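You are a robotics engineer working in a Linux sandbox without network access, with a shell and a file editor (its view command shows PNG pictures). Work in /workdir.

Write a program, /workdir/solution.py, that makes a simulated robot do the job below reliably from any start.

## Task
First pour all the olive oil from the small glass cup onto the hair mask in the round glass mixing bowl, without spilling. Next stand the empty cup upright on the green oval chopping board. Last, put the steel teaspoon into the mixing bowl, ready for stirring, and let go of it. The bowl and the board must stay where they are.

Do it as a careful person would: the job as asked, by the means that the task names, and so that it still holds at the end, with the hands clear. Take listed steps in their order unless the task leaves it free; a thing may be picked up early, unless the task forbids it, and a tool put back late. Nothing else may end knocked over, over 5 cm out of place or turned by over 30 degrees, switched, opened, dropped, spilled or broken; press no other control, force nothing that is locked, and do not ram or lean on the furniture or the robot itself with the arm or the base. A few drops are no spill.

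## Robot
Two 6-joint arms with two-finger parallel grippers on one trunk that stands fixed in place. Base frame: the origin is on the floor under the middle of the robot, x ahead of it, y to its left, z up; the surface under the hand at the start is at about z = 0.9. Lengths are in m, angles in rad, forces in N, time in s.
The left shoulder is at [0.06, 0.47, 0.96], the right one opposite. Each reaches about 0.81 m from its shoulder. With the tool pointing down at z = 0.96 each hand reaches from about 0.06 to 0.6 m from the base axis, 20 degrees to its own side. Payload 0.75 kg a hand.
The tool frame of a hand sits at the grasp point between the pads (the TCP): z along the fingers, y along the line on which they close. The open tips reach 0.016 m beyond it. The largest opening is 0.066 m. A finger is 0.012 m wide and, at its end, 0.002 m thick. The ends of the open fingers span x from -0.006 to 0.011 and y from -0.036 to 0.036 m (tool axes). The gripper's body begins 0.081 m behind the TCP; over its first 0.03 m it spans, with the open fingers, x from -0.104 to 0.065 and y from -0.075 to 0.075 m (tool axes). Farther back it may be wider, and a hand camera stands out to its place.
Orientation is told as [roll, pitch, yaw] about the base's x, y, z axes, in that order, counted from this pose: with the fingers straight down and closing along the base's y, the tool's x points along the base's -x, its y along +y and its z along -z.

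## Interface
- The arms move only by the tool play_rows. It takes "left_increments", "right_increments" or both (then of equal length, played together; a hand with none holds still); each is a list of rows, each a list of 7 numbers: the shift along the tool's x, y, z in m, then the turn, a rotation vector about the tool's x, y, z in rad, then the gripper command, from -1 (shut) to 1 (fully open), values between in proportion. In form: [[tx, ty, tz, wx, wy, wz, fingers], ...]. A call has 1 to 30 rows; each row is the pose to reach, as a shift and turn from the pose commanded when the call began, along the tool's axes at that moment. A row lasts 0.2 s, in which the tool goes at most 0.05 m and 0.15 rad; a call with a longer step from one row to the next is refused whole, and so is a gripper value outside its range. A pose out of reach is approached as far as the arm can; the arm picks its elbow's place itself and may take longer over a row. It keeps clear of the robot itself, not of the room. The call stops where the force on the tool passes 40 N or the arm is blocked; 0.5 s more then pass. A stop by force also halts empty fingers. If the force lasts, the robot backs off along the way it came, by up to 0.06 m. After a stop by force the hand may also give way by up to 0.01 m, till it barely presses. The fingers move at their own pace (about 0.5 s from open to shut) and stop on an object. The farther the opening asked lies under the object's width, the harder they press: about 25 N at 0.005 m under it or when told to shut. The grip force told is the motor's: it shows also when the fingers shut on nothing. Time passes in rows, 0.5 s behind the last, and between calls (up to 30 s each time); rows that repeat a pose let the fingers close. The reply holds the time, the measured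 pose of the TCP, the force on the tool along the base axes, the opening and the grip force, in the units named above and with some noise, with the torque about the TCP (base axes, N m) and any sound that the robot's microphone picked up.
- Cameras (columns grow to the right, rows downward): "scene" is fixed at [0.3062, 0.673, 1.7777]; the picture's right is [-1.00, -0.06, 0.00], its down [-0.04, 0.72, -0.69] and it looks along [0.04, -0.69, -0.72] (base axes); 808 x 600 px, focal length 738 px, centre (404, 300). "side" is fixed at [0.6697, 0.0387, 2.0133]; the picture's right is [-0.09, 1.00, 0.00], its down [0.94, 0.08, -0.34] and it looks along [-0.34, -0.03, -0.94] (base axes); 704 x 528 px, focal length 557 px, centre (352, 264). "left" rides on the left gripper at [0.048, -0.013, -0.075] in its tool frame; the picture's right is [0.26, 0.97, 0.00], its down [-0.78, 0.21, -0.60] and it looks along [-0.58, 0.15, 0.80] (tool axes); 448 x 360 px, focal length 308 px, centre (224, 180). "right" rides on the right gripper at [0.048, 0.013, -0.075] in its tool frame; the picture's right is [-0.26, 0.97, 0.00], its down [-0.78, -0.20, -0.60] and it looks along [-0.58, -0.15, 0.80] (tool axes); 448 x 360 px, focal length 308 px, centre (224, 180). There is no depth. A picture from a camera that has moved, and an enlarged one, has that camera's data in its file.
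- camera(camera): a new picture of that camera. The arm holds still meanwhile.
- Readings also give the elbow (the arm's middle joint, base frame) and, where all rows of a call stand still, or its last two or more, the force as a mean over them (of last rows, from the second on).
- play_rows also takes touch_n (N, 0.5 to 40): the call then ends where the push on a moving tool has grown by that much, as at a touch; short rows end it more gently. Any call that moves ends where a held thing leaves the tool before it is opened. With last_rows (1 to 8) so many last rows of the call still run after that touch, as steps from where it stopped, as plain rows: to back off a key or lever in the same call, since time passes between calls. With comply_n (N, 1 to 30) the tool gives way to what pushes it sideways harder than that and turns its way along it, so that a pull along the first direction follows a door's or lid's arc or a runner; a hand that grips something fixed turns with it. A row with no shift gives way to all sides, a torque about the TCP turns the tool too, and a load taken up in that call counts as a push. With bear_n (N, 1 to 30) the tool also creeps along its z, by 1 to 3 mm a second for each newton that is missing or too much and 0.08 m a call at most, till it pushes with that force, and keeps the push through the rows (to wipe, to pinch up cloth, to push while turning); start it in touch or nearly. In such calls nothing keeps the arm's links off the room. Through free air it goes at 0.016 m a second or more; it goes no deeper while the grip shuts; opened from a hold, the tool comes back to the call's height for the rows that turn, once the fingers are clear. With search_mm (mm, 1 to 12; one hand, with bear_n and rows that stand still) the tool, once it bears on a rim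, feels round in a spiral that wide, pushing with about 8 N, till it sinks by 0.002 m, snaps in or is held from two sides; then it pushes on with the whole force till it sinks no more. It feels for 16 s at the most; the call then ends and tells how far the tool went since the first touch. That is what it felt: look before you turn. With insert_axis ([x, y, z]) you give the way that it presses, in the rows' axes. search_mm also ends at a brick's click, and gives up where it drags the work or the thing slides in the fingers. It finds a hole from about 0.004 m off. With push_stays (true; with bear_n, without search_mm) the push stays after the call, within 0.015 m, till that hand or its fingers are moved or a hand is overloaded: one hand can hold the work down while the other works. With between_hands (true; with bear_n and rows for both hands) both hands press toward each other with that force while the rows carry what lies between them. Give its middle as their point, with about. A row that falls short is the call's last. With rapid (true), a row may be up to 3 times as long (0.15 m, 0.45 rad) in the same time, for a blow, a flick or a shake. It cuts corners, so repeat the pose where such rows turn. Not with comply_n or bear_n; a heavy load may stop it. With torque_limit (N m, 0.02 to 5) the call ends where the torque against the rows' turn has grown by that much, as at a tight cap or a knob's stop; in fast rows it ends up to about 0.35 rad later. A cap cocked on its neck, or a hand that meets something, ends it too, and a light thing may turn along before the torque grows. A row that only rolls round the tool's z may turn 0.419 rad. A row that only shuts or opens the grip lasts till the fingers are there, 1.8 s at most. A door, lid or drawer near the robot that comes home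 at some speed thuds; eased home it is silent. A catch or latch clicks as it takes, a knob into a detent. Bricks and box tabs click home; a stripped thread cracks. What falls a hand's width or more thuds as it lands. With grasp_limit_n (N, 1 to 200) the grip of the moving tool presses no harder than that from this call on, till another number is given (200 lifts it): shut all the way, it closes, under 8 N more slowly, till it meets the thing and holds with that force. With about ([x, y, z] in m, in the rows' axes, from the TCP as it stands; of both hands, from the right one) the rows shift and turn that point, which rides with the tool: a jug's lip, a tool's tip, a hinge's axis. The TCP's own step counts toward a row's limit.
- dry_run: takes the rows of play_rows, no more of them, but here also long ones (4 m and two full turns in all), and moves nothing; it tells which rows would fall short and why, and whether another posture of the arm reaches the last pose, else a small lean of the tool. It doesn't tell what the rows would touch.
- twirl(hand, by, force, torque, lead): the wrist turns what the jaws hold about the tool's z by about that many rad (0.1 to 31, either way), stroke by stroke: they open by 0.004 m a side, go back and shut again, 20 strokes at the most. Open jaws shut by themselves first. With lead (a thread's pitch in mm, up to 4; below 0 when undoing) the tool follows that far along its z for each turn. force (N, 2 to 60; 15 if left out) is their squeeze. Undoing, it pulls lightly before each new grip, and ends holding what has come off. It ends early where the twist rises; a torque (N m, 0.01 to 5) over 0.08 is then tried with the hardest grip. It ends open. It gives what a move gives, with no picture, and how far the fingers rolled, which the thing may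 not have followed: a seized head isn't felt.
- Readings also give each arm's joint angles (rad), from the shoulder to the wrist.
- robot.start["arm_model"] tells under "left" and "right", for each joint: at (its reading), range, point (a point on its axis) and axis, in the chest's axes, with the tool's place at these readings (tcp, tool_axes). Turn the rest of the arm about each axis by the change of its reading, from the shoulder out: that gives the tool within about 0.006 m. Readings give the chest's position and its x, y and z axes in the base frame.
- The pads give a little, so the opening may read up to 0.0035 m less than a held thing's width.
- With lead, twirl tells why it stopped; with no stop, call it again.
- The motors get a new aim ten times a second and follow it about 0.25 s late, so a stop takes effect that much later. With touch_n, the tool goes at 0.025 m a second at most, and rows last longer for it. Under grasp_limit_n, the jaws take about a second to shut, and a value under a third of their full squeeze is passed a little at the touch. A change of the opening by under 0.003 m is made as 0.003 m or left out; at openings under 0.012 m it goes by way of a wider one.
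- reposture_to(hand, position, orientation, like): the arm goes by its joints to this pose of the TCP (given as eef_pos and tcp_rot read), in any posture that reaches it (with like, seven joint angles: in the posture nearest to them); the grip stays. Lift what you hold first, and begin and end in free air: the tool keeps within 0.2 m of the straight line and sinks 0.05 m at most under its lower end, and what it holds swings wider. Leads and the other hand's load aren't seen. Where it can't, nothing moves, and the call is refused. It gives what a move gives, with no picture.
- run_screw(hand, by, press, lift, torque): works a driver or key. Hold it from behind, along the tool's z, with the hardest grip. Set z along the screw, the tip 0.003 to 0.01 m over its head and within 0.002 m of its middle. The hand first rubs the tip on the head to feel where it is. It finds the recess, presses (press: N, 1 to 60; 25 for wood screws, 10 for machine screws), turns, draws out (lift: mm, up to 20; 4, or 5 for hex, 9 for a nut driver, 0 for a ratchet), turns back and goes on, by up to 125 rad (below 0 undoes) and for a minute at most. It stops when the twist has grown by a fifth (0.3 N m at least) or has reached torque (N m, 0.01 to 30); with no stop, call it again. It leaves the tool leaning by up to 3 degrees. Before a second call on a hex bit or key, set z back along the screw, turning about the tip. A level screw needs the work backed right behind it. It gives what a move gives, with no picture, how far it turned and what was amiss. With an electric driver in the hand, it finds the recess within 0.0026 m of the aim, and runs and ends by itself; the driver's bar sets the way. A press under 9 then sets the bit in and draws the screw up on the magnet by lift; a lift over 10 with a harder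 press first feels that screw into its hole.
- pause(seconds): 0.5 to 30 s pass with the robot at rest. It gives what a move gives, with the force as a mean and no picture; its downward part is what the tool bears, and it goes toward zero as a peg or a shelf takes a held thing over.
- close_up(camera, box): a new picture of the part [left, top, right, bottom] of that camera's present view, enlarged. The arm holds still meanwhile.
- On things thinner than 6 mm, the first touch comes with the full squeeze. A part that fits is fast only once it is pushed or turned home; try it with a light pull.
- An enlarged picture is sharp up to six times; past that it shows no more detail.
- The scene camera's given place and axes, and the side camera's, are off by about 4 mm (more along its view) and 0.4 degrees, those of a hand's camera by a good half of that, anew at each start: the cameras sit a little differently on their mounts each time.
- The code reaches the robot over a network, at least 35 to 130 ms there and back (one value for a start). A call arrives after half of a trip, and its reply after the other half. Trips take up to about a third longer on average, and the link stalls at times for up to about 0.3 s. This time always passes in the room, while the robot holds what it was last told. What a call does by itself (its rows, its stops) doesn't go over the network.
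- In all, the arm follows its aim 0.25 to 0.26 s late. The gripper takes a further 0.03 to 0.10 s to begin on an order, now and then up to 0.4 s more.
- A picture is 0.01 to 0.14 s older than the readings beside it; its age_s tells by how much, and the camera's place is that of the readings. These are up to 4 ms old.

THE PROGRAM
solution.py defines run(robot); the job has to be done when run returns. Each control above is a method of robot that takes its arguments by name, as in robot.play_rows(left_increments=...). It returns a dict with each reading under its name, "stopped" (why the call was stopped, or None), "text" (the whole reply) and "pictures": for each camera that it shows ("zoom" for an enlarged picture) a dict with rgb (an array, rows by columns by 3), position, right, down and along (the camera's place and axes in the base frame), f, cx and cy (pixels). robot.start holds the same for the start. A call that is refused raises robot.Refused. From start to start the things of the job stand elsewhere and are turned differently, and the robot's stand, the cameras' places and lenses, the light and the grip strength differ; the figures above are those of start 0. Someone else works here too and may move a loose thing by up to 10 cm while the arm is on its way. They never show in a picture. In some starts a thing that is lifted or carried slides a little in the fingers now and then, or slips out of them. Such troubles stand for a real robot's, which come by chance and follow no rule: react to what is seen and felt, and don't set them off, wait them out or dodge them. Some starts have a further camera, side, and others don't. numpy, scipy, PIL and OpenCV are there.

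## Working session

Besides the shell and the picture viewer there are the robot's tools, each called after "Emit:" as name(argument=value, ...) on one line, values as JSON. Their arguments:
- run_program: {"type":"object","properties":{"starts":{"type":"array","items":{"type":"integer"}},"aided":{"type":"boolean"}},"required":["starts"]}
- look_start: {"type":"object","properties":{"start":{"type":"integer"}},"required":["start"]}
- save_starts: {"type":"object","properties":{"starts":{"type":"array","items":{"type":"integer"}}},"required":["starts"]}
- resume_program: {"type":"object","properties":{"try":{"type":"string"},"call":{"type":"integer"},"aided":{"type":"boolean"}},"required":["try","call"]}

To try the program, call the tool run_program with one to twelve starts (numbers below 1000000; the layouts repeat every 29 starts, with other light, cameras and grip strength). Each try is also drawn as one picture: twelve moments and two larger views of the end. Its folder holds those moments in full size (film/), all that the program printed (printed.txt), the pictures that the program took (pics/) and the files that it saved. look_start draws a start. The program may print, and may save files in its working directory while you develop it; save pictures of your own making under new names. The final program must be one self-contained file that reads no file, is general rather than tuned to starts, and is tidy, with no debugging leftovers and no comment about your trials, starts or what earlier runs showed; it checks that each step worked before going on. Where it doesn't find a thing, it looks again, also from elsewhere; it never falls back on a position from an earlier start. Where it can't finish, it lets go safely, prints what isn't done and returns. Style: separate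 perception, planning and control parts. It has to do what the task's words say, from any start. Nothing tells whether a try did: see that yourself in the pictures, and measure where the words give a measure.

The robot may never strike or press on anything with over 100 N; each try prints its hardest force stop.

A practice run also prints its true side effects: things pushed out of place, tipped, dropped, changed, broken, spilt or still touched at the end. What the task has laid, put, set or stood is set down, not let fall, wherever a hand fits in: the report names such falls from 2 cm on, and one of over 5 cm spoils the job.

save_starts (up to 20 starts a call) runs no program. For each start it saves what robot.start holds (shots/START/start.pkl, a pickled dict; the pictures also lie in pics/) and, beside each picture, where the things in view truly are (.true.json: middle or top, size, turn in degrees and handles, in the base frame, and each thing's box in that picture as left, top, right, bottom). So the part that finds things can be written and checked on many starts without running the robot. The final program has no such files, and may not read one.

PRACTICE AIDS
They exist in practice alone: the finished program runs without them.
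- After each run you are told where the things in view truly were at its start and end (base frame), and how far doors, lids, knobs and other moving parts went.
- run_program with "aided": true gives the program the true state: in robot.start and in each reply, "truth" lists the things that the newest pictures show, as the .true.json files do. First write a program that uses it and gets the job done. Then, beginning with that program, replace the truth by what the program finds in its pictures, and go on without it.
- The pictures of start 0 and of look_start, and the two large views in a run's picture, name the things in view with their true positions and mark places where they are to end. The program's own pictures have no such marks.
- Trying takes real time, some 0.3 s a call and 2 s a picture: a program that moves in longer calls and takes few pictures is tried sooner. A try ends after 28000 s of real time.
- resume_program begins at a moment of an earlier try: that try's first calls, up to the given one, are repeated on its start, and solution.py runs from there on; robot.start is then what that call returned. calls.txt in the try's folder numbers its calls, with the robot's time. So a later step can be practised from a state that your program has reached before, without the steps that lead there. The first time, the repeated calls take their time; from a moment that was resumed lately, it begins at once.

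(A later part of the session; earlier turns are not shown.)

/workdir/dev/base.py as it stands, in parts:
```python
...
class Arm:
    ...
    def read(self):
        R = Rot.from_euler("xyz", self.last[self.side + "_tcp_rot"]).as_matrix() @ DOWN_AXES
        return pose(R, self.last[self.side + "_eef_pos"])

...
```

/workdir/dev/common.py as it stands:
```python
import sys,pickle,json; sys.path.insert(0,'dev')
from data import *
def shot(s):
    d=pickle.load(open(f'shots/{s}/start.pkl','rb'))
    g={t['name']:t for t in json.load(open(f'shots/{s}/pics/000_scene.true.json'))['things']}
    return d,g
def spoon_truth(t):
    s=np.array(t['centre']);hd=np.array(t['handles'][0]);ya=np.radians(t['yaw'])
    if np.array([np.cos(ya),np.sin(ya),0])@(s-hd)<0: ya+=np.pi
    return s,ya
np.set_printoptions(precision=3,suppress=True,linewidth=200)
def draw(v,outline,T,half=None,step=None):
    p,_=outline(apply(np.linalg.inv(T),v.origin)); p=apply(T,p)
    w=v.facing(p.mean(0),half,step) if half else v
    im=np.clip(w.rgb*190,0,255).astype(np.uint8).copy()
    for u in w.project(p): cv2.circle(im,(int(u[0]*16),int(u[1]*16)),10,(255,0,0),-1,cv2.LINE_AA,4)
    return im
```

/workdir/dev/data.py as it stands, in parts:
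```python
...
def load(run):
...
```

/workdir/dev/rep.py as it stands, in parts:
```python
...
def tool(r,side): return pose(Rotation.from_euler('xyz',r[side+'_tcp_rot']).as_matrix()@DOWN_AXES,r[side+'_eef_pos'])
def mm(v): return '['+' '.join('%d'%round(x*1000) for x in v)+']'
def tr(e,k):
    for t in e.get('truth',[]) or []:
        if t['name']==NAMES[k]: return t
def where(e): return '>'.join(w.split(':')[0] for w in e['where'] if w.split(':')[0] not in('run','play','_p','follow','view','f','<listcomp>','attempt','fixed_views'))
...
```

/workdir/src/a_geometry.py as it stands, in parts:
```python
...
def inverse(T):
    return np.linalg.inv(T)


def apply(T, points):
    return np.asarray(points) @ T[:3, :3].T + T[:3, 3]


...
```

```bash
cd /workdir; cat dev/t_slips.py; python3 dev/rep.py 029_start120 60 130 | cut -c1-260 | grep -v touch_down | head -120
```

```text
import sys,glob,re
exec(open('dev/rep.py').read().split("if __name__")[0])
n=0
for d in sorted(glob.glob('runs/0*/log.pkl')):
    L=pickle.load(open(d,'rb'))
    if 'where' not in L[-1]: continue
    n+=sum(where(e).endswith('lean_spoon>carry') for e in L)
    last=None
    for i,e in enumerate(L):
        b=tr(e,'bowl')
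        if b and last and np.linalg.norm(np.subtract(b['centre'],last))>.003: print('   BOWL MOVED',d[5:-8],i,mm(np.subtract(b['centre'],last)),where(e)[-30:])
        if b: last=b['centre']
        if e.get('stopped') and 'left the tool' in e['stopped'] and 'side' in e:
            s=e['side']; T=tool(e,s); t=tr(e,'cup' if s=='left' else 'spoon')
            print(d[5:-8],i,where(e)[-24:],re.findall(r'row (\d+)',e['text']),len(e['kw'][s+'_increments']),'tcp',mm(T[:3,3]),'r',mm([np.linalg.norm(T[:2,3]-last[:2])]),'->',t and (mm(t['centre']),mm([np.linalg.norm(np.subtract(t['centre'],last)[:2])]),t['tilt']))
print(n,'carries')
63 stand_cup>release>set_fingers  t91 [495 354 951] lag[-1 -1 2] w36.4 Fz0 | [474 321 930] tilt 0 z[905 956]
64 stand_cup>rise>reach  t93 [494 354 996] lag[1 -1 17] w36.4 Fz-9 | [474 321 930] tilt 0 z[905 956]
65 stand_cup>rise>reach  t94 [497 354 1011] lag[0 -1 17] w36.4 Fz-9 | [474 321 930] tilt 0 z[905 956]
66 stand_cup>sight>look_at>travel  t96 [404 352 1038] lag[-1 0 13] w66.0 Fz-9 | [474 321 930] tilt 0 z[905 956]
67 stand_cup>sight>look_at left {cup 0.13 0.54 [421 264 937] d[18 6 -14] r[ 1 -1 -1]} {cup 0.15 0.51 [421 263 936] d[18 -30 -15] r[ 1 -2 -1]} {cup 0.16 1.00 [466 316 965] d[28 58 14] r[-2  0  4]} {cup 0.25 1.00 [467 315 964] d[29 22 13] r[-2 -2 -3]} {cup 0.25 
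68 stand_cup>travel  t104 [303 470 1152] lag[-3 0 8] w66.0 Fz-9 | [474 321 930] tilt 0 z[905 956]
69 stand_cup>survey scene
70 stand_cup>survey side
71 put_spoon>survey scene
72 put_spoon>survey side {bowl 0.17 1.00 [477 -6 971] d[0 -1 1] r[0 0 2]} {bowl 0.18 1.00 [471 -6 972] d[-2 -1 2] r[0 0 1]} {spoon 0.25 1.00 [437 -287 900] d[2 -4 0] r[0 0 1]} {spoon 0.10 1.00 [531 -547 902] d[3 -8 2] r[ 0  0 -5]} {spoon 0.27 0.95 [429 -287 90
73 put_spoon>sight>look_at>travel  t112 [395 -92 1115] lag[1 2 1] w66.0 Fz-11 | [430 -282 907] tilt 0 z[900 914]
74 put_spoon>sight>look_at right {bowl 0.21 0.90 [469 8 972] d[-4 -3 2] r[ 1 -1  2]}
75 pproach_spoon>sight>look_at>travel  t116 [343 -330 1037] lag[-3 -1 4] w66.0 Fz5 | [430 -282 907] tilt 0 z[900 914]
76 spoon>approach_spoon>sight>look_at right {spoon 0.24 1.00 [436 -275 896] d[2 0 -4] r[-1 -3  1]} {spoon 0.11 1.00 [527 -240 892] d[16 5 -8] r[-4  1  1]} {spoon 0.21 0.91 [566 -311 894] d[0 -8 -6] r[  5   5 -12]}
77 n>take_spoon>approach_spoon>travel 
78 n>take_spoon>approach_spoon>travel  t124 [459 -269 1025] lag[2 2 1] w66.0 Fz-6 | [430 -282 907] tilt 0 z[900 914]
79 >take_spoon>approach_spoon>recheck right {spoon 0.23 1.00 [428 -280 899] d[-8 -5 -1] r[ 0 -1  0]}
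80 ut_spoon>take_spoon>approach_spoon  t127 [417 -281 978] lag[-1 -1 9] w32.0 Fz2 | [430 -282 907] tilt 0 z[900 914]
81 on>take_spoon>approach_spoon>reach  t128 [414 -284 949] lag[-1 -1 6] w32.0 Fz1 | [430 -282 907] tilt 0 z[900 914]
82 >take_spoon>approach_spoon>recheck right {spoon 0.25 0.72 [424 -281 896] d[-5 -1 -4] r[ 1 -3  0]}
83 on>take_spoon>approach_spoon>reach  t131 [410 -286 932] lag[-1 0 1] w32.0 Fz4 | [430 -282 907] tilt 0 z[900 914]
84 on>take_spoon>approach_spoon>reach  t132 [408 -286 932] lag[0 1 -3] w32.0 Fz0 | [430 -282 907] tilt 0 z[900 914]
85 t_spoon>take_spoon>straddle_handle right
95 t_spoon>take_spoon>straddle_handle right
96 spoon>take_spoon>grasp>set_fingers  t142 [408 -285 917] lag[0 0 2] w6.1 Fz-0 | [429 -280 907] tilt 3 z[899 916]
97 put_spoon>take_spoon>rise>reach  t144 [408 -285 945] lag[1 1 13] w6.1 Fz-8 | [428 -281 936] tilt 3 z[925 946]
98 put_spoon>take_spoon>rise>reach  t145 [409 -285 956] lag[0 1 14] w6.1 Fz-9 | [430 -280 947] tilt 3 z[938 955]
99 put_spoon>take_spoon>check_hold right {spoon 0.34 0.32 [426 -280 939] d[3 1 -1] r[ 1 -2 -2]}
100 put_spoon>lean_spoon>carry  t151 [423 -124 1031] lag[0 0 0] w0.0 Fz2 STOP | [393 -90 907] tilt 5 z[899 915] the spoon slipped out of the fingers
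101 step_back>release>set_fingers  t153 [423 -124 1031] lag[0 0 0] w32.0 Fz2 | [393 -90 907] tilt 5 z[899 915]
102 step_back>rise>reach  t156 [415 -132 1115] lag[1 2 -4] w32.0 Fz-14 | [393 -90 907] tilt 5 z[899 915]
103 put_spoon>spoon_in_bowl>travel  t159 [410 -62 1088] lag[-2 -1 12] w66.0 Fz9 | [393 -90 907] tilt 5 z[899 915]
104 put_spoon>spoon_in_bowl right {bowl 0.25 0.72 [470 6 972] d[2 -2 0] r[0 0 3]}
105 put_spoon>spoon_in_bowl>travel  t160 [386 -89 1103] lag[-2 -2 15] w66.0 Fz-7 | [393 -90 907] tilt 5 z[899 915]
106 put_spoon>spoon_in_bowl right {bowl 0.20 0.91 [469 9 971] d[0 1 0] r[-1 -1 -1]}
107 put_spoon>survey scene
108 put_spoon>survey side {bowl 0.16 1.00 [477 -6 970] d[0 -1 0] r[0 0 2]} {bowl 0.18 1.00 [471 -6 971] d[-2 -1 1] r[0 0 1]} {spoon 0.22 1.00 [400 -95 901] d[1 -1 1] r[0 0 2]} {spoon 0.10 1.00 [531 -548 901] d[1 -10 1] r[0 0 0]} {spoon 0.24 1.00 [394 -96 900] 
109 put_spoon>sight>look_at>travel  t166 [393 -91 1120] lag[3 1 -4] w66.0 Fz-13 | [393 -90 907] tilt 5 z[899 915]
110 put_spoon>sight>look_at right {bowl 0.22 0.94 [469 9 971] d[-3 -3 1] r[ 1 -1  0]}
111 pproach_spoon>sight>look_at>travel  t168 [330 -169 1036] lag[-2 -2 5] w66.0 Fz4 | [393 -90 907] tilt 5 z[899 915]
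112 spoon>approach_spoon>sight>look_at right {spoon 0.23 0.91 [395 -83 898] d[7 4 -2] r[-3 -1 -6]} {spoon 0.11 1.00 [420 51 896] d[7 -1 -4] r[1 3 6]}
113 n>take_spoon>approach_spoon>travel  t172 [416 -133 1028] lag[2 2 -4] w66.0 Fz-6 | [393 -90 907] tilt 5 z[899 915]
114 >take_spoon>approach_spoon>recheck right {spoon 0.19 0.67 [386 -79 900] d[-9 4 0] r[-1 -1  0]}
115 ut_spoon>take_spoon>approach_spoon  t174 [397 -96 987] lag[-2 2 -7] w32.0 Fz5 | [393 -90 907] tilt 5 z[899 915]
116 on>take_spoon>approach_spoon>reach  t176 [394 -94 944] lag[-3 1 -7] w32.0 Fz5 | [393 -90 907] tilt 5 z[899 915]
117 >take_spoon>approach_spoon>recheck right {spoon 0.19 0.75 [392 -83 901] d[5 -4 1] r[0 2 3]}
118 on>take_spoon>approach_spoon>reach  t178 [397 -98 924] lag[0 0 -6] w32.0 Fz0 | [393 -90 907] tilt 5 z[899 915]
119 on>take_spoon>approach_spoon>reach  t179 [399 -100 924] lag[0 1 -4] w32.0 Fz-0 | [393 -90 907] tilt 5 z[899 915]
120 t_spoon>take_spoon>straddle_handle right
121 ake_spoon>straddle_handle>sidestep  t180 [400 -100 924] lag[1 1 -4] w32.0 Fz0 | [393 -90 907] tilt 5 z[899 915]
129 t_spoon>take_spoon>straddle_handle right
130 ake_spoon>straddle_handle>sidestep  t187 [402 -98 920] lag[-3 -1 -4] w32.3 Fz5 | [393 -90 907] tilt 5 z[899 915]
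```

```bash
cd /workdir; python3 dev/t_slips.py | grep 029_; python3 dev/rep.py 029_start120 130 345 | cut -c1-230 | grep -v touch_down | sed 's/put_spoon>//' | head -170
```

```text
029_start120 100 t_spoon>lean_spoon>carry ['24'] 30 tcp [423 -124 1031] r [132] -> ('[393 -90 907]', '[118]', 5)
029_start120 197 t_spoon>lean_spoon>carry ['8'] 27 tcp [334 -92 1007] r [164] -> ('[324 -88 907]', '[170]', 13)
   BOWL MOVED 029_start120 316 [105 93 14] put_spoon>lean_spoon>carry
   BOWL MOVED 029_start120 320 [3 2 0] put_spoon>lean_spoon>reach
   BOWL MOVED 029_start120 321 [-6 -3 -3] put_spoon>lean_spoon>reach
   BOWL MOVED 029_start120 323 [5 2 3] put_spoon>lean_spoon>reach
   BOWL MOVED 029_start120 324 [6 6 1] put_spoon>lean_spoon>reach
   BOWL MOVED 029_start120 325 [-18 -7 -9] lean_spoon>release>set_fingers
130 ake_spoon>straddle_handle>sidestep  t187 [402 -98 920] lag[-3 -1 -4] w32.3 Fz5 | [393 -90 907] tilt 5 z[899 915]
131 ake_spoon>straddle_handle>sidestep  t188 [402 -98 920] lag[-5 -2 -4] w32.6 Fz7 | [393 -90 907] tilt 5 z[899 915]
132 ake_spoon>straddle_handle>sidestep  t189 [401 -99 920] lag[-6 -2 -4] w33.0 Fz6 | [393 -90 907] tilt 5 z[899 915]
133 ake_spoon>straddle_handle>sidestep  t190 [400 -99 920] lag[-6 -2 -4] w33.0 Fz6 | [393 -90 907] tilt 5 z[899 915]
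139 t_spoon>take_spoon>straddle_handle right
140 ake_spoon>straddle_handle>sidestep  t195 [399 -101 920] lag[-3 0 -1] w32.6 Fz-1 | [393 -90 907] tilt 5 z[899 915]
141 ake_spoon>straddle_handle>sidestep  t196 [398 -102 922] lag[0 2 -3] w32.0 Fz-2 | [393 -90 907] tilt 5 z[899 915]
142 ake_spoon>straddle_handle>sidestep  t196 [400 -100 924] lag[1 2 -4] w32.0 Fz-2 | [393 -90 907] tilt 5 z[899 915]
143 ake_spoon>straddle_handle>sidestep  t197 [402 -99 923] lag[0 1 -4] w32.0 Fz-1 | [393 -90 907] tilt 5 z[899 915]
151 t_spoon>take_spoon>straddle_handle right
152 ake_spoon>straddle_handle>sidestep  t204 [403 -98 920] lag[-3 0 -5] w31.6 Fz8 | [393 -90 907] tilt 5 z[899 915]
153 ake_spoon>straddle_handle>sidestep  t205 [402 -99 920] lag[-5 -1 -5] w32.3 Fz9 | [393 -90 907] tilt 5 z[899 915]
154 ake_spoon>straddle_handle>sidestep  t206 [402 -99 920] lag[-6 -2 -5] w32.6 Fz8 | [393 -90 907] tilt 5 z[899 915]
155 ake_spoon>straddle_handle>sidestep  t207 [402 -99 920] lag[-7 -2 -5] w33.0 Fz6 | [393 -90 907] tilt 5 z[899 915]
161 take_spoon>set_fingers  t213 [397 -102 920] lag[-3 1 -2] w4.1 Fz-0 | [391 -91 907] tilt 10 z[897 917]
162 take_spoon>reach  t216 [344 -120 920] lag[-4 0 2] w4.1 Fz3 | [337 -109 907] tilt 11 z[897 917] the spoon lay too close to other things
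163 step_back>release>set_fingers  t218 [340 -121 920] lag[-1 1 1] w31.6 Fz3 | [336 -110 907] tilt 18 z[896 919]
164 step_back>rise>reach  t220 [340 -122 989] lag[-1 2 12] w32.0 Fz-8 | [336 -110 907] tilt 18 z[896 919]
165 step_back>rise>reach  t221 [341 -122 1000] lag[-1 2 12] w32.0 Fz-7 | [336 -110 907] tilt 18 z[896 919]
166 spoon_in_bowl>travel  t224 [406 -65 1103] lag[2 3 -4] w66.0 Fz-10 | [336 -110 907] tilt 18 z[896 919]
167 spoon_in_bowl right {bowl 0.24 0.70 [470 7 972] d[1 -2 1] r[0 0 3]}
168 spoon_in_bowl>travel  t226 [385 -91 1113] lag[-1 0 4] w66.0 Fz-9 | [336 -110 907] tilt 18 z[896 919]
169 spoon_in_bowl right {bowl 0.20 0.93 [469 9 972] d[0 1 0] r[-1  0 -2]}
170 survey scene
171 survey side {bowl 0.17 1.00 [477 -6 971] d[0 -1 1] r[0 0 2]} {bowl 0.19 1.00 [471 -6 971] d[-2 -1 1] r[0 0 1]} {spoon 0.17 1.00 [343 -115 899] d[1 -3 -1] r[0 0 2]} {spoon 0.10 0.92 [525 -506 899] d[-5 6 -1] r[0 0 2]}
172 sight>look_at>travel  t231 [393 -92 1118] lag[4 1 -2] w66.0 Fz-13 | [336 -110 907] tilt 18 z[896 919]
173 sight>look_at right {bowl 0.21 0.94 [469 8 972] d[-3 -3 2] r[ 1 -1  1]}
174 pproach_spoon>sight>look_at>travel  t234 [277 -193 1039] lag[-1 -1 2] w66.0 Fz4 | [336 -110 907] tilt 18 z[896 919]
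175 spoon>approach_spoon>sight>look_at right {spoon 0.18 0.91 [338 -101 896] d[3 4 -4] r[-1  0  0]}
176 n>take_spoon>approach_spoon>travel  t238 [350 -125 1029] lag[1 2 -3] w66.0 Fz-6 | [336 -110 907] tilt 18 z[896 919]
177 >take_spoon>approach_spoon>recheck right {spoon 0.18 0.96 [332 -105 901] d[-5 -4 1] r[-1  0 -2]}
178 ut_spoon>take_spoon>approach_spoon  t241 [328 -92 990] lag[-2 1 -8] w32.0 Fz5 | [336 -110 907] tilt 18 z[896 919]
179 on>take_spoon>approach_spoon>reach  t243 [326 -92 946] lag[-2 0 -7] w32.0 Fz6 | [336 -110 907] tilt 18 z[896 919]
180 >take_spoon>approach_spoon>recheck right {spoon 0.21 0.71 [331 -101 895] d[-1 5 -5] r[-3 -1 -1]}
181 on>take_spoon>approach_spoon>reach  t245 [325 -87 928] lag[-3 0 -7] w32.0 Fz6 | [336 -110 907] tilt 18 z[896 919]
182 t_spoon>take_spoon>straddle_handle right
183 ake_spoon>straddle_handle>sidestep  t246 [324 -88 925] lag[-3 0 -5] w32.0 Fz6 | [336 -110 907] tilt 18 z[896 919]
192 t_spoon>take_spoon>straddle_handle right
193 spoon>take_spoon>grasp>set_fingers  t255 [324 -88 916] lag[-2 0 -3] w5.8 Fz4 | [336 -110 907] tilt 15 z[896 919]
194 take_spoon>rise>reach  t257 [322 -91 938] lag[0 3 15] w5.8 Fz-8 | [334 -113 930] tilt 14 z[919 941]
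195 take_spoon>rise>reach  t258 [324 -86 957] lag[0 1 14] w5.8 Fz-5 | [336 -108 948] tilt 15 z[937 960]
196 take_spoon>check_hold right {spoon 0.41 0.35 [332 -102 940] d[2 -3 -1] r[-3 -1 -1]}
197 lean_spoon>carry  t261 [334 -92 1007] lag[0 0 0] w0.0 Fz6 STOP | [324 -88 907] tilt 13 z[897 918] the spoon slipped out of the fingers
198 step_back>release>set_fingers  t263 [334 -92 1007] lag[0 0 0] w32.0 Fz4 | [324 -88 907] tilt 13 z[897 918]
199 step_back>rise>reach  t266 [332 -94 1090] lag[2 1 -3] w32.0 Fz-12 | [324 -88 907] tilt 13 z[897 918]
200 spoon_in_bowl>travel  t269 [409 -60 1088] lag[-1 -3 12] w66.0 Fz8 | [324 -88 907] tilt 13 z[897 918]
201 spoon_in_bowl right {bowl 0.24 0.74 [471 6 973] d[2 -1 1] r[0 1 0]}
202 spoon_in_bowl>travel  t271 [384 -89 1106] lag[0 -2 12] w66.0 Fz-5 | [324 -88 907] tilt 13 z[897 918]
203 spoon_in_bowl right {bowl 0.20 0.92 [468 8 973] d[-1 0 1] r[-1  1 -1]}
204 survey scene
205 survey side {bowl 0.17 1.00 [477 -6 970] d[0 -1 0] r[0 0 2]} {bowl 0.19 1.00 [471 -6 972] d[-2 -1 2] r[0 0 1]} {spoon 0.16 1.00 [331 -93 900] d[1 -1 0] r[ 0  0 -1]} {spoon 0.10 1.00 [531 -547 902] d[1 -10 2] r[0 0 0]
206 sight>look_at>travel  t276 [393 -92 1121] lag[4 2 -5] w66.0 Fz-13 | [324 -88 907] tilt 13 z[897 918]
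207 sight>look_at right {bowl 0.21 0.94 [469 10 971] d[-3 -1 1] r[ 0 -1 -1]}
208 pproach_spoon>sight>look_at>travel  t279 [273 -174 1038] lag[0 0 3] w66.0 Fz5 | [324 -88 907] tilt 13 z[897 918]
209 spoon>approach_spoon>sight>look_at right {spoon 0.20 0.95 [324 -81 899] d[5 3 -1] r[-3  9 -2]}
210 n>take_spoon>approach_spoon>travel  t283 [330 -107 1030] lag[1 2 -4] w66.0 Fz-8 | [324 -88 907] tilt 13 z[897 918]
211 >take_spoon>approach_spoon>recheck right {spoon 0.13 1.00 [314 -81 897] d[-9 0 -3] r[-1 -1 -1]}
212 ut_spoon>take_spoon>approach_spoon  t285 [310 -69 986] lag[1 3 -4] w32.0 Fz-4 | [324 -88 907] tilt 13 z[897 918]
213 on>take_spoon>approach_spoon>reach  t287 [311 -64 950] lag[0 0 -9] w32.0 Fz6 | [324 -88 907] tilt 13 z[897 918]
214 on>take_spoon>approach_spoon>reach  t288 [309 -68 939] lag[1 0 -2] w32.0 Fz4 | [324 -88 907] tilt 13 z[897 918]
215 on>take_spoon>approach_spoon>reach  t289 [308 -69 941] lag[3 2 3] w32.0 Fz-6 | [324 -88 907] tilt 13 z[897 918]
216 on>take_spoon>approach_spoon>reach  t290 [310 -68 944] lag[3 2 5] w32.0 Fz-6 | [324 -88 907] tilt 13 z[897 918]
217 >take_spoon>approach_spoon>recheck right {spoon 0.18 0.66 [323 -82 897] d[9 -1 -3] r[-1  0  4]}
218 on>take_spoon>approach_spoon>reach  t292 [319 -66 938] lag[2 -2 -5] w32.0 Fz3 | [324 -88 907] tilt 13 z[897 918]
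219 on>take_spoon>approach_spoon>reach  t293 [318 -70 930] lag[2 -1 -8] w32.0 Fz5 | [324 -88 907] tilt 13 z[897 918]
220 t_spoon>take_spoon>straddle_handle right
221 ake_spoon>straddle_handle>sidestep  t294 [318 -70 930] lag[1 -1 -8] w32.0 Fz4 | [324 -88 907] tilt 13 z[897 918]
222 ake_spoon>straddle_handle>sidestep  t295 [318 -70 929] lag[1 -1 -7] w32.0 Fz6 | [324 -88 907] tilt 13 z[897 918]
230 t_spoon>take_spoon>straddle_handle right
231 spoon>take_spoon>grasp>set_fingers  t303 [318 -71 916] lag[1 -1 -6] w5.4 Fz1 | [325 -88 907] tilt 13 z[897 918]
232 take_spoon>rise>reach  t305 [317 -72 940] lag[1 1 10] w5.4 Fz-7 | [324 -90 932] tilt 14 z[920 943]
233 take_spoon>rise>reach  t306 [318 -70 952] lag[1 0 15] w5.4 Fz-7 | [324 -88 943] tilt 14 z[933 953]
234 take_spoon>check_hold right {spoon 0.37 0.36 [324 -84 936] d[1 -1 0] r[-1 -1 -1]}
235 lean_spoon>carry  t313 [477 20 1084] lag[3 2 -2] w2.0 Fz-8 | [473 20 1063] tilt 97 z[999 1126]
236 lean_spoon>bowl_shift scene
237 lean_spoon>bowl_shift side {bowl 0.15 0.93 [477 -6 970] d[0 0 0] r[0 0 1]} {bowl 0.15 0.93 [477 -7 970] d[-1 -1 0] r[0 0 2]} {bowl 0.15 0.94 [477 -6 971] d[0 1 0] r[0 0 1]} {bowl 0.17 0.66 [471 -6 972] d[0 0 0] r[0 0
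238 lean_spoon>check_hold right {spoon 0.21 0.27 [484 26 1063] d[5 5 0] r[13 -9 -2]}
239 an_spoon>check_hold>set_back>carry  t321 [320 -68 960] lag[0 0 -6] w2.0 Fz5 | [325 -86 950] tilt 86 z[935 966]
253 _hold>set_back>release>set_fingers  t336 [320 -68 919] lag[0 -1 -6] w32.0 Fz0 | [314 -88 907] tilt 1 z[900 914]
254 oon>check_hold>set_back>rise>reach  t338 [320 -69 968] lag[1 1 15] w32.0 Fz-8 | [314 -88 907] tilt 0 z[900 914]
255 oon>check_hold>set_back>rise>reach  t339 [321 -67 988] lag[0 0 16] w32.0 Fz-7 | [314 -88 907] tilt 0 z[900 914] the spoon does not lie in the fingers as it should
256 step_back>rise>reach  t342 [319 -69 1089] lag[2 2 -4] w32.0 Fz-13 | [314 -88 907] tilt 0 z[900 914]
257 step_back>rise>reach  t343 [322 -66 1070] lag[1 1 -6] w32.0 Fz-2 | [314 -88 907] tilt 0 z[900 914]
258 spoon_in_bowl>travel  t347 [410 -60 1086] lag[-1 -2 13] w66.0 Fz8 | [314 -88 907] tilt 0 z[900 914]
259 spoon_in_bowl right {bowl 0.25 0.72 [470 6 972] d[1 -4 1] r[ 1  1 -1]}
260 spoon_in_bowl>travel  t348 [386 -88 1102] lag[-1 -2 16] w66.0 Fz-8 | [314 -88 907] tilt 0 z[900 914]
261 spoon_in_bowl right {bowl 0.21 0.91 [469 9 973] d[0 -1 1] r[0 0 0]}
262 survey scene
263 survey side {bowl 0.17 1.00 [477 -6 970] d[0 -1 0] r[0 0 2]} {bowl 0.19 1.00 [471 -6 971] d[-2 -1 1] r[0 0 1]} {spoon 0.23 1.00 [321 -93 900] d[0 1 0] r[0 0 0]} {spoon 0.10 1.00 [531 -547 902] d[1 -10 2] r[0 0 0]} {s
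264 sight>look_at>travel  t355 [393 -91 1119] lag[3 1 -3] w66.0 Fz-7 | [314 -88 907] tilt 0 z[900 914]
265 sight>look_at right {bowl 0.21 0.94 [469 8 972] d[-3 -3 2] r[ 1 -1  1]}
266 pproach_spoon>sight>look_at>travel  t357 [266 -173 1037] lag[-1 -2 4] w66.0 Fz5 | [314 -88 907] tilt 0 z[900 914]
267 spoon>approach_spoon>sight>look_at right {spoon 0.22 1.00 [314 -80 899] d[4 4 -1] r[2 3 1]} {spoon 0.10 1.00 [433 -40 885] d[-4 9 -15] r[-5 -1  9]}
268 n>take_spoon>approach_spoon>travel  t361 [315 -107 1028] lag[1 2 -2] w66.0 Fz-8 | [314 -88 907] tilt 0 z[900 914]
269 >take_spoon>approach_spoon>recheck right {spoon 0.17 0.95 [311 -84 898] d[-2 -4 -2] r[ 0  1 -1]}
270 ut_spoon>take_spoon>approach_spoon  t363 [310 -70 986] lag[1 2 -3] w32.0 Fz-4 | [314 -88 907] tilt 0 z[900 914]
271 on>take_spoon>approach_spoon>reach  t365 [311 -66 950] lag[0 -1 -7] w32.0 Fz7 | [333 -172 907] tilt 0 z[900 914]
272 on>take_spoon>approach_spoon>reach  t366 [309 -70 942] lag[1 -1 -2] w32.0 Fz5 | [333 -172 907] tilt 0 z[900 914]
273 on>take_spoon>approach_spoon>reach  t367 [310 -71 941] lag[1 0 3] w32.0 Fz1 | [333 -172 907] tilt 0 z[900 914]
274 on>take_spoon>approach_spoon>reach  t367 [310 -72 941] lag[0 2 8] w32.0 Fz-6 | [333 -172 907] tilt 0 z[900 914]
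275 >take_spoon>approach_spoon>recheck right {spoon 0.07 0.63 [315 -92 900] d[4 -7 0] r[0 0 5]} the spoon is not where it was expected
276 step_back>rise>reach  t371 [310 -70 1017] lag[0 0 11] w32.0 Fz-8 | [333 -172 907] tilt 0 z[900 914]
277 spoon_in_bowl>travel  t373 [407 -61 1086] lag[1 -2 13] w66.0 Fz2 | [333 -172 907] tilt 0 z[900 914]
278 spoon_in_bowl right {bowl 0.25 0.75 [470 6 973] d[1 -2 1] r[0 0 0]}
279 spoon_in_bowl>travel  t375 [384 -87 1102] lag[-1 -4 16] w66.0 Fz-7 | [333 -172 907] tilt 0 z[900 914]
280 spoon_in_bowl right {bowl 0.20 0.92 [472 9 970] d[3 1 -1] r[ 0  1 -3]}
281 survey scene
282 survey side {bowl 0.17 1.00 [477 -6 970] d[0 -1 0] r[0 0 2]} {bowl 0.19 1.00 [471 -6 971] d[-2 -1 1] r[0 0 1]} {spoon 0.20 1.00 [340 -178 900] d[1 -3 0] r[0 0 2]} {spoon 0.10 1.00 [531 -549 900] d[2 -1 0] r[0 0 0]} {
283 sight>look_at>travel  t382 [394 -90 1119] lag[2 0 -3] w66.0 Fz4 | [333 -172 907] tilt 0 z[900 914]
284 sight>look_at right {bowl 0.21 0.94 [469 8 972] d[-3 -3 2] r[ 1 -1  1]}
285 pproach_spoon>sight>look_at>travel  t385 [272 -250 1040] lag[-1 0 1] w66.0 Fz5 | [333 -172 907] tilt 0 z[900 914]
286 spoon>approach_spoon>sight>look_at right {spoon 0.22 0.97 [335 -165 897] d[5 4 -3] r[0 3 1]} {spoon 0.10 0.63 [292 -225 894] d[8 0 -6] r[ 0  1 -3]}
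287 n>take_spoon>approach_spoon>travel  t389 [335 -192 1029] lag[2 2 -3] w66.0 Fz-6 | [333 -172 907] tilt 0 z[900 914]
288 >take_spoon>approach_spoon>recheck right {spoon 0.17 0.95 [330 -168 898] d[-4 -3 -2] r[0 1 1]}
289 ut_spoon>take_spoon>approach_spoon  t391 [328 -155 986] lag[3 3 -3] w32.0 Fz-3 | [333 -172 907] tilt 0 z[900 914]
290 on>take_spoon>approach_spoon>reach  t393 [332 -150 950] lag[-1 -1 -7] w32.0 Fz6 | [333 -172 907] tilt 0 z[900 914]
291 on>take_spoon>approach_spoon>reach  t394 [329 -154 942] lag[-1 -2 -4] w32.0 Fz5 | [333 -172 907] tilt 0 z[900 914]
292 >take_spoon>approach_spoon>recheck right {spoon 0.19 0.65 [332 -169 899] d[2 -1 -1] r[-1  0  1]}
293 on>take_spoon>approach_spoon>reach  t396 [330 -154 932] lag[0 -2 -7] w32.0 Fz6 | [333 -172 907] tilt 0 z[900 914]
294 on>take_spoon>approach_spoon>reach  t396 [330 -156 927] lag[0 -1 -7] w32.0 Fz6 | [333 -172 907] tilt 0 z[900 914]
295 t_spoon>take_spoon>straddle_handle right
302 t_spoon>take_spoon>straddle_handle right
303 ake_spoon>straddle_handle>sidestep  t403 [330 -155 916] lag[1 -1 -5] w32.0 Fz1 | [333 -172 907] tilt 0 z[900 914]
304 ake_spoon>straddle_handle>sidestep  t404 [330 -155 916] lag[3 -1 -5] w32.3 Fz0 | [333 -172 907] tilt 0 z[900 914]
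305 ake_spoon>straddle_handle>sidestep  t405 [331 -156 916] lag[3 -1 -5] w32.3 Fz-0 | [333 -172 907] tilt 0 z[900 914]
311 t_spoon>take_spoon>straddle_handle right
312 spoon>take_spoon>grasp>set_fingers  t411 [331 -156 916] lag[2 0 -2] w5.8 Fz0 | [334 -173 907] tilt 0 z[900 915]
313 take_spoon>rise>reach  t413 [330 -158 941] lag[3 2 13] w5.8 Fz-9 | [333 -175 933] tilt 2 z[924 942]
314 take_spoon>rise>reach  t414 [332 -156 956] lag[2 1 13] w5.8 Fz-8 | [336 -173 948] tilt 0 z[940 955]
315 take_spoon>check_hold right {spoon 0.41 0.37 [335 -169 939] d[0 1 -2] r[ 0  0 -1]}
316 lean_spoon>carry  t420 [477 21 1081] lag[4 1 -2] w5.8 Fz-9 | [496 41 1039] tilt 123 z[976 1101]
317 lean_spoon>bowl_shift scene
318 lean_spoon>bowl_shift side {bowl 0.09 1.00 [607 94 970] d[1 -1 0] r[0 0 2]}
319 lean_spoon>check_hold right {spoon 0.20 0.30 [478 26 1058] d[-1 3 -1] r[-2  3  0]}
320 lean_spoon>reach  t425 [493 32 1019] lag[2 -1 -7] w5.8 Fz6 | [513 53 977] tilt 123 z[914 1040]
321 lean_spoon>reach  t426 [492 32 1006] lag[1 -1 1] w5.8 Fz6 | [512 52 964] tilt 122 z[901 1027]
322 lean_spoon>reach  t427 [491 31 1003] lag[1 -2 12] w5.8 Fz-3 | [511 51 961] tilt 122 z[898 1024]
323 lean_spoon>reach  t429 [498 39 998] lag[2 -1 -12] w5.8 Fz7 | [520 62 958] tilt 127 z[898 1018]
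324 lean_spoon>reach  t431 [498 40 970] lag[2 0 -8] w4.8 Fz2 | [528 73 941] tilt 147 z[897 986]
325 oon>lean_spoon>release>set_fingers  t433 [498 39 968] lag[2 0 -7] w23.8 Fz-3 | [509 55 908] tilt 176 z[897 919]
326 lean_spoon>rise>reach  t436 [487 26 1006] lag[0 -2 26] w23.8 Fz-8 | [509 55 908] tilt 176 z[897 919]
327 lean_spoon>rise>reach  t437 [485 24 1038] lag[-1 -2 26] w23.8 Fz-1 | [509 55 908] tilt 176 z[897 919]
328 spoon_in_bowl>travel  t439 [412 -58 1088] lag[-3 -5 12] w66.0 Fz7 | [509 55 908] tilt 176 z[897 919]
329 spoon_in_bowl right {bowl 0.07 0.76 [477 11 973] d[8 3 1] r[-2  3  0]}
330 spoon_in_bowl>travel  t441 [387 -87 1103] lag[-2 -4 15] w66.0 Fz-7 | [509 55 908] tilt 176 z[897 919]
331 spoon_in_bowl right {bowl 0.06 0.93 [471 8 973] d[1 0 1] r[-2  0  0]} the spoon does not show in the bowl
332 spoon_in_bowl>travel  t442 [409 -61 1091] lag[0 -2 9] w66.0 Fz8 | [509 55 908] tilt 176 z[897 919]
333 spoon_in_bowl right {bowl 0.07 0.72 [468 10 978] d[-2 2 7] r[-2  0  1]}
334 spoon_in_bowl>travel  t444 [386 -88 1102] lag[-1 -3 16] w66.0 Fz-7 | [509 55 908] tilt 176 z[897 919]
335 spoon_in_bowl right {bowl 0.07 0.91 [473 9 972] d[4 1 1] r[-2  1  1]}
336 survey scene
337 survey side {bowl 0.10 1.00 [578 87 969] d[-3 4 -1] r[ 0  0 -1]} {bowl 0.13 1.00 [572 87 968] d[-5 0 -2] r[0 0 2]} {spoon 0.10 1.00 [531 -547 902] d[1 -9 2] r[0 0 0]} {spoon 0.10 1.00 [524 -548 901] d[-1 -4 1] r[ 0  
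338 sight>look_at>travel  t450 [465 -28 1079] lag[4 3 -2] w66.0 Fz-7 | [509 55 908] tilt 176 z[897 919]
339 sight>look_at right {bowl 0.14 0.87 [579 104 966] d[2 0 -4] r[ 3 -1  0]}
340 pproach_spoon>sight>look_at>travel  t452 [424 -45 1010] lag[-1 -2 15] w66.0 Fz4 | [509 55 908] tilt 176 z[897 919]
341 spoon>approach_spoon>sight>look_at right {spoon 0.10 1.00 [512 76 884] d[8 12 -16] r[-1  2  3]} {spoon 0.14 0.82 [542 -47 889] d[11 3 -11] r[0 0 1]} {spoon 0.16 1.00 [532 130 900] d[2 -2 0] r[-3  1 -5]} {spoon 0.12 1.00 [514 7
342 >approach_spoon>sight>spots>travel  t458 [303 -474 1157] lag[-3 4 3] w66.0 Fz8 | [509 55 908] tilt 176 z[897 919]
343 >approach_spoon>sight>spots>survey scene
344 >approach_spoon>sight>spots>survey side {spoon 0.10 1.00 [531 -547 901] d[3 -8 1] r[ 0  0 -5]} {spoon 0.12 1.00 [484 -451 899] d[4 3 -1] r[0 0 9]} {spoon 0.10 1.00 [524 -548 901] d[-1 -4 1] r[ 0  0 -3]}
345 pproach_spoon>sight>look_at>travel  t465 [421 -50 1027] lag[1 4 -3] w66.0 Fz-6 | [509 55 908] tilt 176 z[897 919]
```

View /workdir/runs/029_start120/film.png

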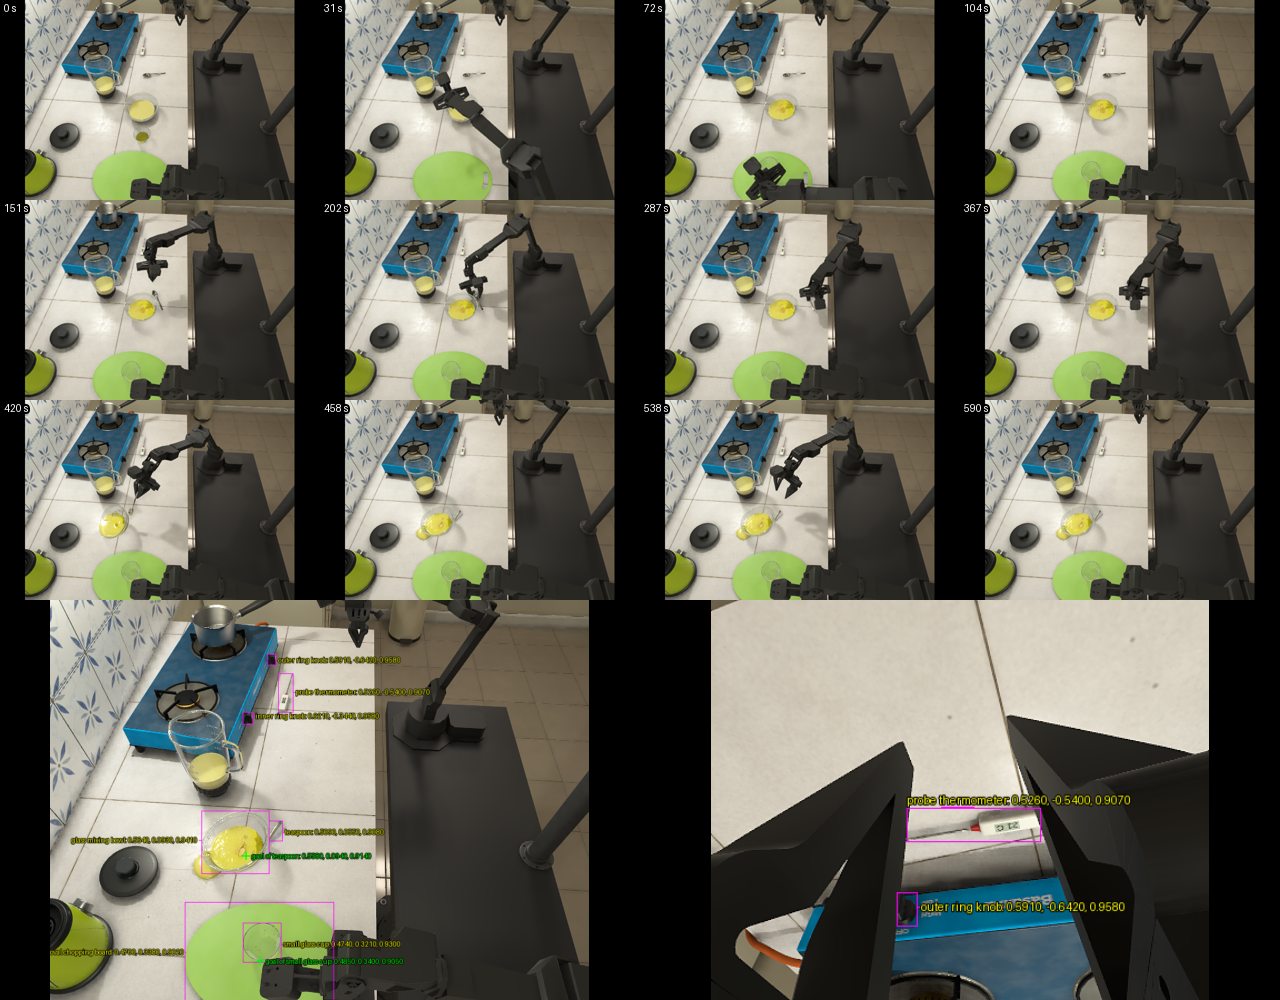

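```bash
cd /workdir; cat > dev/t_slide.py <<'EOF'
import sys,glob,re
exec(open('dev/rep.py').read().split("if __name__")[0])
n=0;big=0
for d in sorted(glob.glob('runs/0*/log.pkl')):
    L=pickle.load(open(d,'rb'))
    if 'where' not in L[-1]: continue
    prev=None
    for i,e in enumerate(L):
        if e.get('side')!='right': continue
        t=tr(e,'spoon')
        if not e.get('hold') or not t: prev=None if not e.get('hold') else prev; continue
        T=tool(e,'right'); c=apply(inverse(T),t['centre'])
        exp=np.degrees(np.arccos((T@e['hold'][1])[2,2]))
        cur=(c,t['tilt']-exp,i)
        w=where(e)
        if w.endswith('lean_spoon>carry'): n+=1
        if prev is not None and (np.linalg.norm(c-prev[0])>.007 or abs(cur[1]-prev[1])>12) and 'touch_down' not in w:
            print(d[5:-8],i,w[-26:],'dc',mm(c-prev[0]),'tilt',t['tilt'],'exp %.0f'%exp,'low below tcp',mm([T[2,3]-t['foot_top_z'][0]]),'w%.1f'%(1000*e['right_grip_width']),'tcpz',mm([T[2,3]]))
        prev=cur
print(n)
EOF
python3 dev/t_slide.py | tail -70; python3 dev/t_slips.py | tail -40
```

```text
006_start2 83 put_spoon>travel dc [134 -1 -191] tilt 0 exp 46 low below tcp [187] w0.0 tcpz [1087]
006_start2 84 put_spoon>reach dc [-41 0 -68] tilt 0 exp 46 low below tcp [110] w0.0 tcpz [1010]
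006_start2 86 put_spoon>reach dc [-17 -3 -27] tilt 0 exp 45 low below tcp [76] w0.0 tcpz [976]
008_start3 94 put_spoon>set_fingers dc [6 -1 8] tilt 40 exp 46 low below tcp [88] w24.1 tcpz [984]
008_start4 98 put_spoon>set_fingers dc [9 0 0] tilt 41 exp 47 low below tcp [77] w23.6 tcpz [976]
009_start0 82 put_spoon>travel dc [7 -13 7] tilt 40 exp 45 low below tcp [86] w6.0 tcpz [1089]
009_start0 90 spoon>sight>look_at>travel dc [-5 -6 -5] tilt 13 exp 17 low below tcp [43] w6.0 tcpz [1116]
009_start0 92 put_spoon>travel dc [4 4 5] tilt 42 exp 46 low below tcp [87] w6.0 tcpz [1098]
009_start0 99 spoon>sight>look_at>travel dc [-6 -6 -4] tilt 13 exp 17 low below tcp [44] w6.3 tcpz [1115]
009_start0 101 put_spoon>travel dc [5 4 5] tilt 44 exp 46 low below tcp [90] w6.3 tcpz [1099]
009_start0 108 spoon>sight>look_at>travel dc [-6 -7 -4] tilt 15 exp 17 low below tcp [46] w6.3 tcpz [1113]
009_start0 110 put_spoon>travel dc [4 5 6] tilt 47 exp 46 low below tcp [92] w6.0 tcpz [1095]
009_start0 117 spoon>sight>look_at>travel dc [-6 -7 -5] tilt 19 exp 17 low below tcp [52] w6.0 tcpz [1115]
009_start0 119 put_spoon>travel dc [5 5 5] tilt 48 exp 46 low below tcp [93] w6.0 tcpz [1096]
009_start5 120 spoon>sight>look_at>travel dc [-6 -3 -1] tilt 21 exp 2 low below tcp [25] w5.8 tcpz [1101]
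009_start5 122 put_spoon>travel dc [5 3 1] tilt 48 exp 47 low below tcp [83] w5.8 tcpz [1087]
009_start5 132 spoon>sight>look_at>travel dc [-5 -3 -2] tilt 22 exp 1 low below tcp [26] w5.8 tcpz [1102]
009_start5 134 put_spoon>travel dc [4 4 0] tilt 87 exp 46 low below tcp [82] w1.9 tcpz [1090]
009_start5 145 spoon>sight>look_at>travel dc [-5 -3 -2] tilt 86 exp 2 low below tcp [31] w1.9 tcpz [1102]
009_start5 147 put_spoon>travel dc [5 3 1] tilt 87 exp 46 low below tcp [82] w1.9 tcpz [1088]
009_start5 156 <lambda>>put_back>carry dc [-3 -4 -2] tilt 87 exp 3 low below tcp [27] w1.9 tcpz [986]
010_start20 83 put_spoon>travel dc [1 -8 -1] tilt 43 exp 45 low below tcp [71] w6.1 tcpz [1074]
010_start22 115 put_spoon>travel dc [-4 4 7] tilt 69 exp 45 low below tcp [109] w6.2 tcpz [1088]
012_start22 86 ut_spoon>lean_spoon>travel dc [1 4 6] tilt 51 exp 45 low below tcp [86] w5.6 tcpz [1075]
012_start26 80 ut_spoon>lean_spoon>travel dc [-8 4 -3] tilt 45 exp 45 low below tcp [68] w5.7 tcpz [1067]
012_start27 82 ut_spoon>lean_spoon>travel dc [2 9 -5] tilt 48 exp 46 low below tcp [68] w5.5 tcpz [1068]
012_start28 142 ut_spoon>lean_spoon>travel dc [-12 8 11] tilt 90 exp 46 low below tcp [110] w1.5 tcpz [1074]
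012_start28 148 put_spoon>lean_spoon>reach dc [4 1 -24] tilt 82 exp 45 low below tcp [74] w1.8 tcpz [970]
012_start36 86 ut_spoon>lean_spoon>travel dc [-4 17 -1] tilt 50 exp 45 low below tcp [73] w5.8 tcpz [1061]
018_start0 128 put_spoon>lean_spoon>carry dc [6 -10 8] tilt 41 exp 46 low below tcp [82] w5.7 tcpz [1085]
018_start25 116 put_spoon>lean_spoon>carry dc [0 -3 4] tilt 54 exp 48 low below tcp [83] w5.3 tcpz [1088]
018_start28 94 put_spoon>lean_spoon>carry dc [-4 8 2] tilt 52 exp 47 low below tcp [75] w5.7 tcpz [1065]
019_start45 94 _run>carry dc [-4 2 0] tilt 145 exp 22 low below tcp [66] w6.4 tcpz [1032]
019_start45 239 _run>carry dc [-4 -3 -1] tilt 22 exp 13 low below tcp [21] w5.5 tcpz [977]
019_start45 392 _run>carry dc [-5 4 0] tilt 90 exp 20 low below tcp [48] w2.0 tcpz [1000]
019_start47 28 _run>carry dc [2 1 1] tilt 47 exp 28 low below tcp [103] w8.2 tcpz [1057]
019_start47 57 _run>carry dc [3 1 1] tilt 162 exp 24 low below tcp [39] w5.5 tcpz [993]
019_start47 335 _run>carry dc [-1 0 1] tilt 8 exp 23 low below tcp [28] w5.5 tcpz [1014]
019_start47 393 _run>carry dc [-1 1 2] tilt 87 exp 13 low below tcp [45] w2.0 tcpz [1042]
020_start45 44 _run>carry dc [-2 -2 -1] tilt 22 exp 7 low below tcp [39] w4.9 tcpz [1042]
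020_start45 88 pick>take_spoon>rise>reach dc [0 -2 0] tilt 92 exp 2 low below tcp [37] w2.0 tcpz [957]
020_start46 76 _run>carry dc [1 -3 1] tilt 160 exp 23 low below tcp [47] w5.9 tcpz [1026]
020_start46 110 _run>carry dc [-3 2 1] tilt 163 exp 16 low below tcp [41] w5.9 tcpz [1025]
020_start46 150 _run>carry dc [5 -4 0] tilt 153 exp 27 low below tcp [54] w5.6 tcpz [1022]
020_start46 204 _run>carry dc [-2 0 8] tilt 42 exp 17 low below tcp [72] w5.3 tcpz [983]
020_start46 348 _run>carry dc [-4 0 -2] tilt 158 exp 17 low below tcp [39] w4.6 tcpz [1006]
020_start47 40 _run>carry dc [0 -1 0] tilt 22 exp 27 low below tcp [48] w5.5 tcpz [1042]
020_start49 215 _run>carry dc [3 -5 1] tilt 29 exp 26 low below tcp [55] w5.7 tcpz [985]
020_start49 324 _run>carry dc [0 -5 5] tilt 37 exp 22 low below tcp [55] w4.7 tcpz [1027]
020_start49 386 _run>carry dc [2 4 3] tilt 161 exp 17 low below tcp [41] w6.0 tcpz [1048]
020_start49 419 _run>carry dc [1 -3 -3] tilt 168 exp 19 low below tcp [31] w6.0 tcpz [1046]
021_start65 102 put_spoon>lean_spoon>carry dc [-4 18 2] tilt 56 exp 51 low below tcp [78] w5.9 tcpz [1074]
022_start104 112 put_spoon>lean_spoon>carry dc [-1 -2 1] tilt 50 exp 46 low below tcp [76] w5.5 tcpz [1052]
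022_start106 144 poon>take_spoon>rise>reach dc [-16 0 32] tilt 9 exp 1 low below tcp [61] w7.0 tcpz [957]
022_start106 177 put_spoon>lean_spoon>carry dc [1 -3 2] tilt 47 exp 46 low below tcp [79] w5.6 tcpz [1062]
022_start106 183 put_spoon>lean_spoon>reach dc [0 -2 1] tilt 95 exp 46 low below tcp [74] w1.7 tcpz [978]
022_start107 119 put_spoon>lean_spoon>carry dc [0 -6 -4] tilt 49 exp 50 low below tcp [75] w5.6 tcpz [1075]
027_start106 155 put_spoon>lean_spoon>carry dc [0 -1 2] tilt 37 exp 47 low below tcp [66] w5.2 tcpz [1075]
028_start113 115 put_spoon>lean_spoon>carry dc [-7 3 -4] tilt 48 exp 48 low below tcp [73] w5.7 tcpz [1058]
028_start115 133 put_spoon>lean_spoon>carry dc [-1 8 2] tilt 51 exp 48 low below tcp [74] w5.4 tcpz [1076]
028_start116 101 put_spoon>lean_spoon>carry dc [6 -14 5] tilt 42 exp 45 low below tcp [84] w6.1 tcpz [1078]
028_start117 167 put_spoon>lean_spoon>carry dc [-4 3 -4] tilt 50 exp 49 low below tcp [71] w5.2 tcpz [1059]
029_start113 107 put_spoon>lean_spoon>carry dc [-6 3 -4] tilt 53 exp 51 low below tcp [75] w5.3 tcpz [1089]
029_start120 235 put_spoon>lean_spoon>carry dc [-2 2 3] tilt 97 exp 51 low below tcp [85] w2.0 tcpz [1084]
029_start120 239 >check_hold>set_back>carry dc [1 -1 -1] tilt 86 exp 1 low below tcp [25] w2.0 tcpz [960]
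029_start120 316 put_spoon>lean_spoon>carry dc [-12 0 39] tilt 123 exp 47 low below tcp [105] w5.8 tcpz [1081]
029_start120 324 put_spoon>lean_spoon>reach dc [-19 0 -1] tilt 147 exp 43 low below tcp [73] w4.8 tcpz [970]
029_start123 99 put_spoon>lean_spoon>carry dc [-4 19 3] tilt 60 exp 52 low below tcp [82] w5.9 tcpz [1082]
029_start125 102 put_spoon>lean_spoon>carry dc [-1 3 0] tilt 44 exp 45 low below tcp [67] w5.3 tcpz [1078]
42
008_start0 81 put_spoon>shift>reach ['10'] 10 tcp [416 -371 1002] r [287] -> ('[401 -374 907]', '[291]', 5)
   BOWL MOVED 009_start0 124 [-3 -1 0] <lambda>>put_back>carry
009_start5 82 on>take_spoon>rise>reach ['10'] 10 tcp [401 -247 978] r [160] -> ('[407 -231 907]', '[143]', 13)
010_start22 84 on>take_spoon>rise>reach ['9'] 10 tcp [439 -158 971] r [153] -> ('[438 -184 907]', '[180]', 0)
010_start22 120 put_spoon>reach ['9'] 10 tcp [478 41 990] r [52] -> ('[480 47 954]', '[58]', 46)
012_start25 19 ring_cup_over_bowl>carry ['15'] 17 tcp [464 6 1095] r [75] -> ('[548 16 934]', '[129]', 68)
012_start28 94 _spoon>lean_spoon>travel ['9'] 16 tcp [409 -78 1071] r [99] -> ('[359 -4 907]', '[111]', 18)
018_start0 97 on>take_spoon>rise>reach ['6'] 6 tcp [362 -429 944] r [350] -> ('[367 -440 907]', '[361]', 5)
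018_start25 90 on>take_spoon>rise>reach ['6'] 6 tcp [562 -272 944] r [232] -> ('[567 -281 907]', '[243]', 13)
019_start45 266 ck>take_spoon>rise>reach ['3'] 3 tcp [422 -198 956] r [203] -> ('[424 -198 907]', '[203]', 18)
   BOWL MOVED 019_start46 343 [1 3 0] _run>pick>take_spoon>reach
   BOWL MOVED 019_start46 344 [2 4 0] _run>pick>take_spoon>reach
019_start47 251 ck>take_spoon>rise>reach ['6'] 6 tcp [403 -283 938] r [165] -> ('[393 -281 907]', '[161]', 0)
020_start47 215 _run>carry ['15'] 30 tcp [372 -363 970] r [239] -> ('[377 -372 907]', '[248]', 0)
022_start105 99 on>take_spoon>rise>reach ['6'] 6 tcp [408 -365 946] r [246] -> ('[401 -358 907]', '[237]', 0)
022_start106 146 t_spoon>lean_spoon>carry ['1'] 21 tcp [406 -276 957] r [212] -> ('[404 -282 907]', '[218]', 18)
024_start106 88 t_spoon>lean_spoon>carry ['13'] 22 tcp [393 -130 1031] r [67] -> ('[494 -118 907]', '[134]', 6)
   BOWL MOVED 027_start106 41 [-15 30 0] run>put_spoon>lean_spoon>carry
027_start106 41 t_spoon>lean_spoon>carry ['22'] 22 tcp [385 -36 1063] r [30] -> ('[435 -130 905]', '[123]', 175)
028_start115 97 on>take_spoon>rise>reach ['1'] 2 tcp [359 -166 948] r [199] -> ('[362 -170 907]', '[201]', 13)
028_start117 104 t_spoon>lean_spoon>carry ['8'] 24 tcp [367 -221 992] r [200] -> ('[367 -241 907]', '[217]', 18)
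029_start120 100 t_spoon>lean_spoon>carry ['24'] 30 tcp [423 -124 1031] r [132] -> ('[393 -90 907]', '[118]', 5)
029_start120 197 t_spoon>lean_spoon>carry ['8'] 27 tcp [334 -92 1007] r [164] -> ('[324 -88 907]', '[170]', 13)
   BOWL MOVED 029_start120 316 [105 93 14] put_spoon>lean_spoon>carry
   BOWL MOVED 029_start120 320 [3 2 0] put_spoon>lean_spoon>reach
   BOWL MOVED 029_start120 321 [-6 -3 -3] put_spoon>lean_spoon>reach
   BOWL MOVED 029_start120 323 [5 2 3] put_spoon>lean_spoon>reach
   BOWL MOVED 029_start120 324 [6 6 1] put_spoon>lean_spoon>reach
   BOWL MOVED 029_start120 325 [-18 -7 -9] lean_spoon>release>set_fingers
57 carries
```

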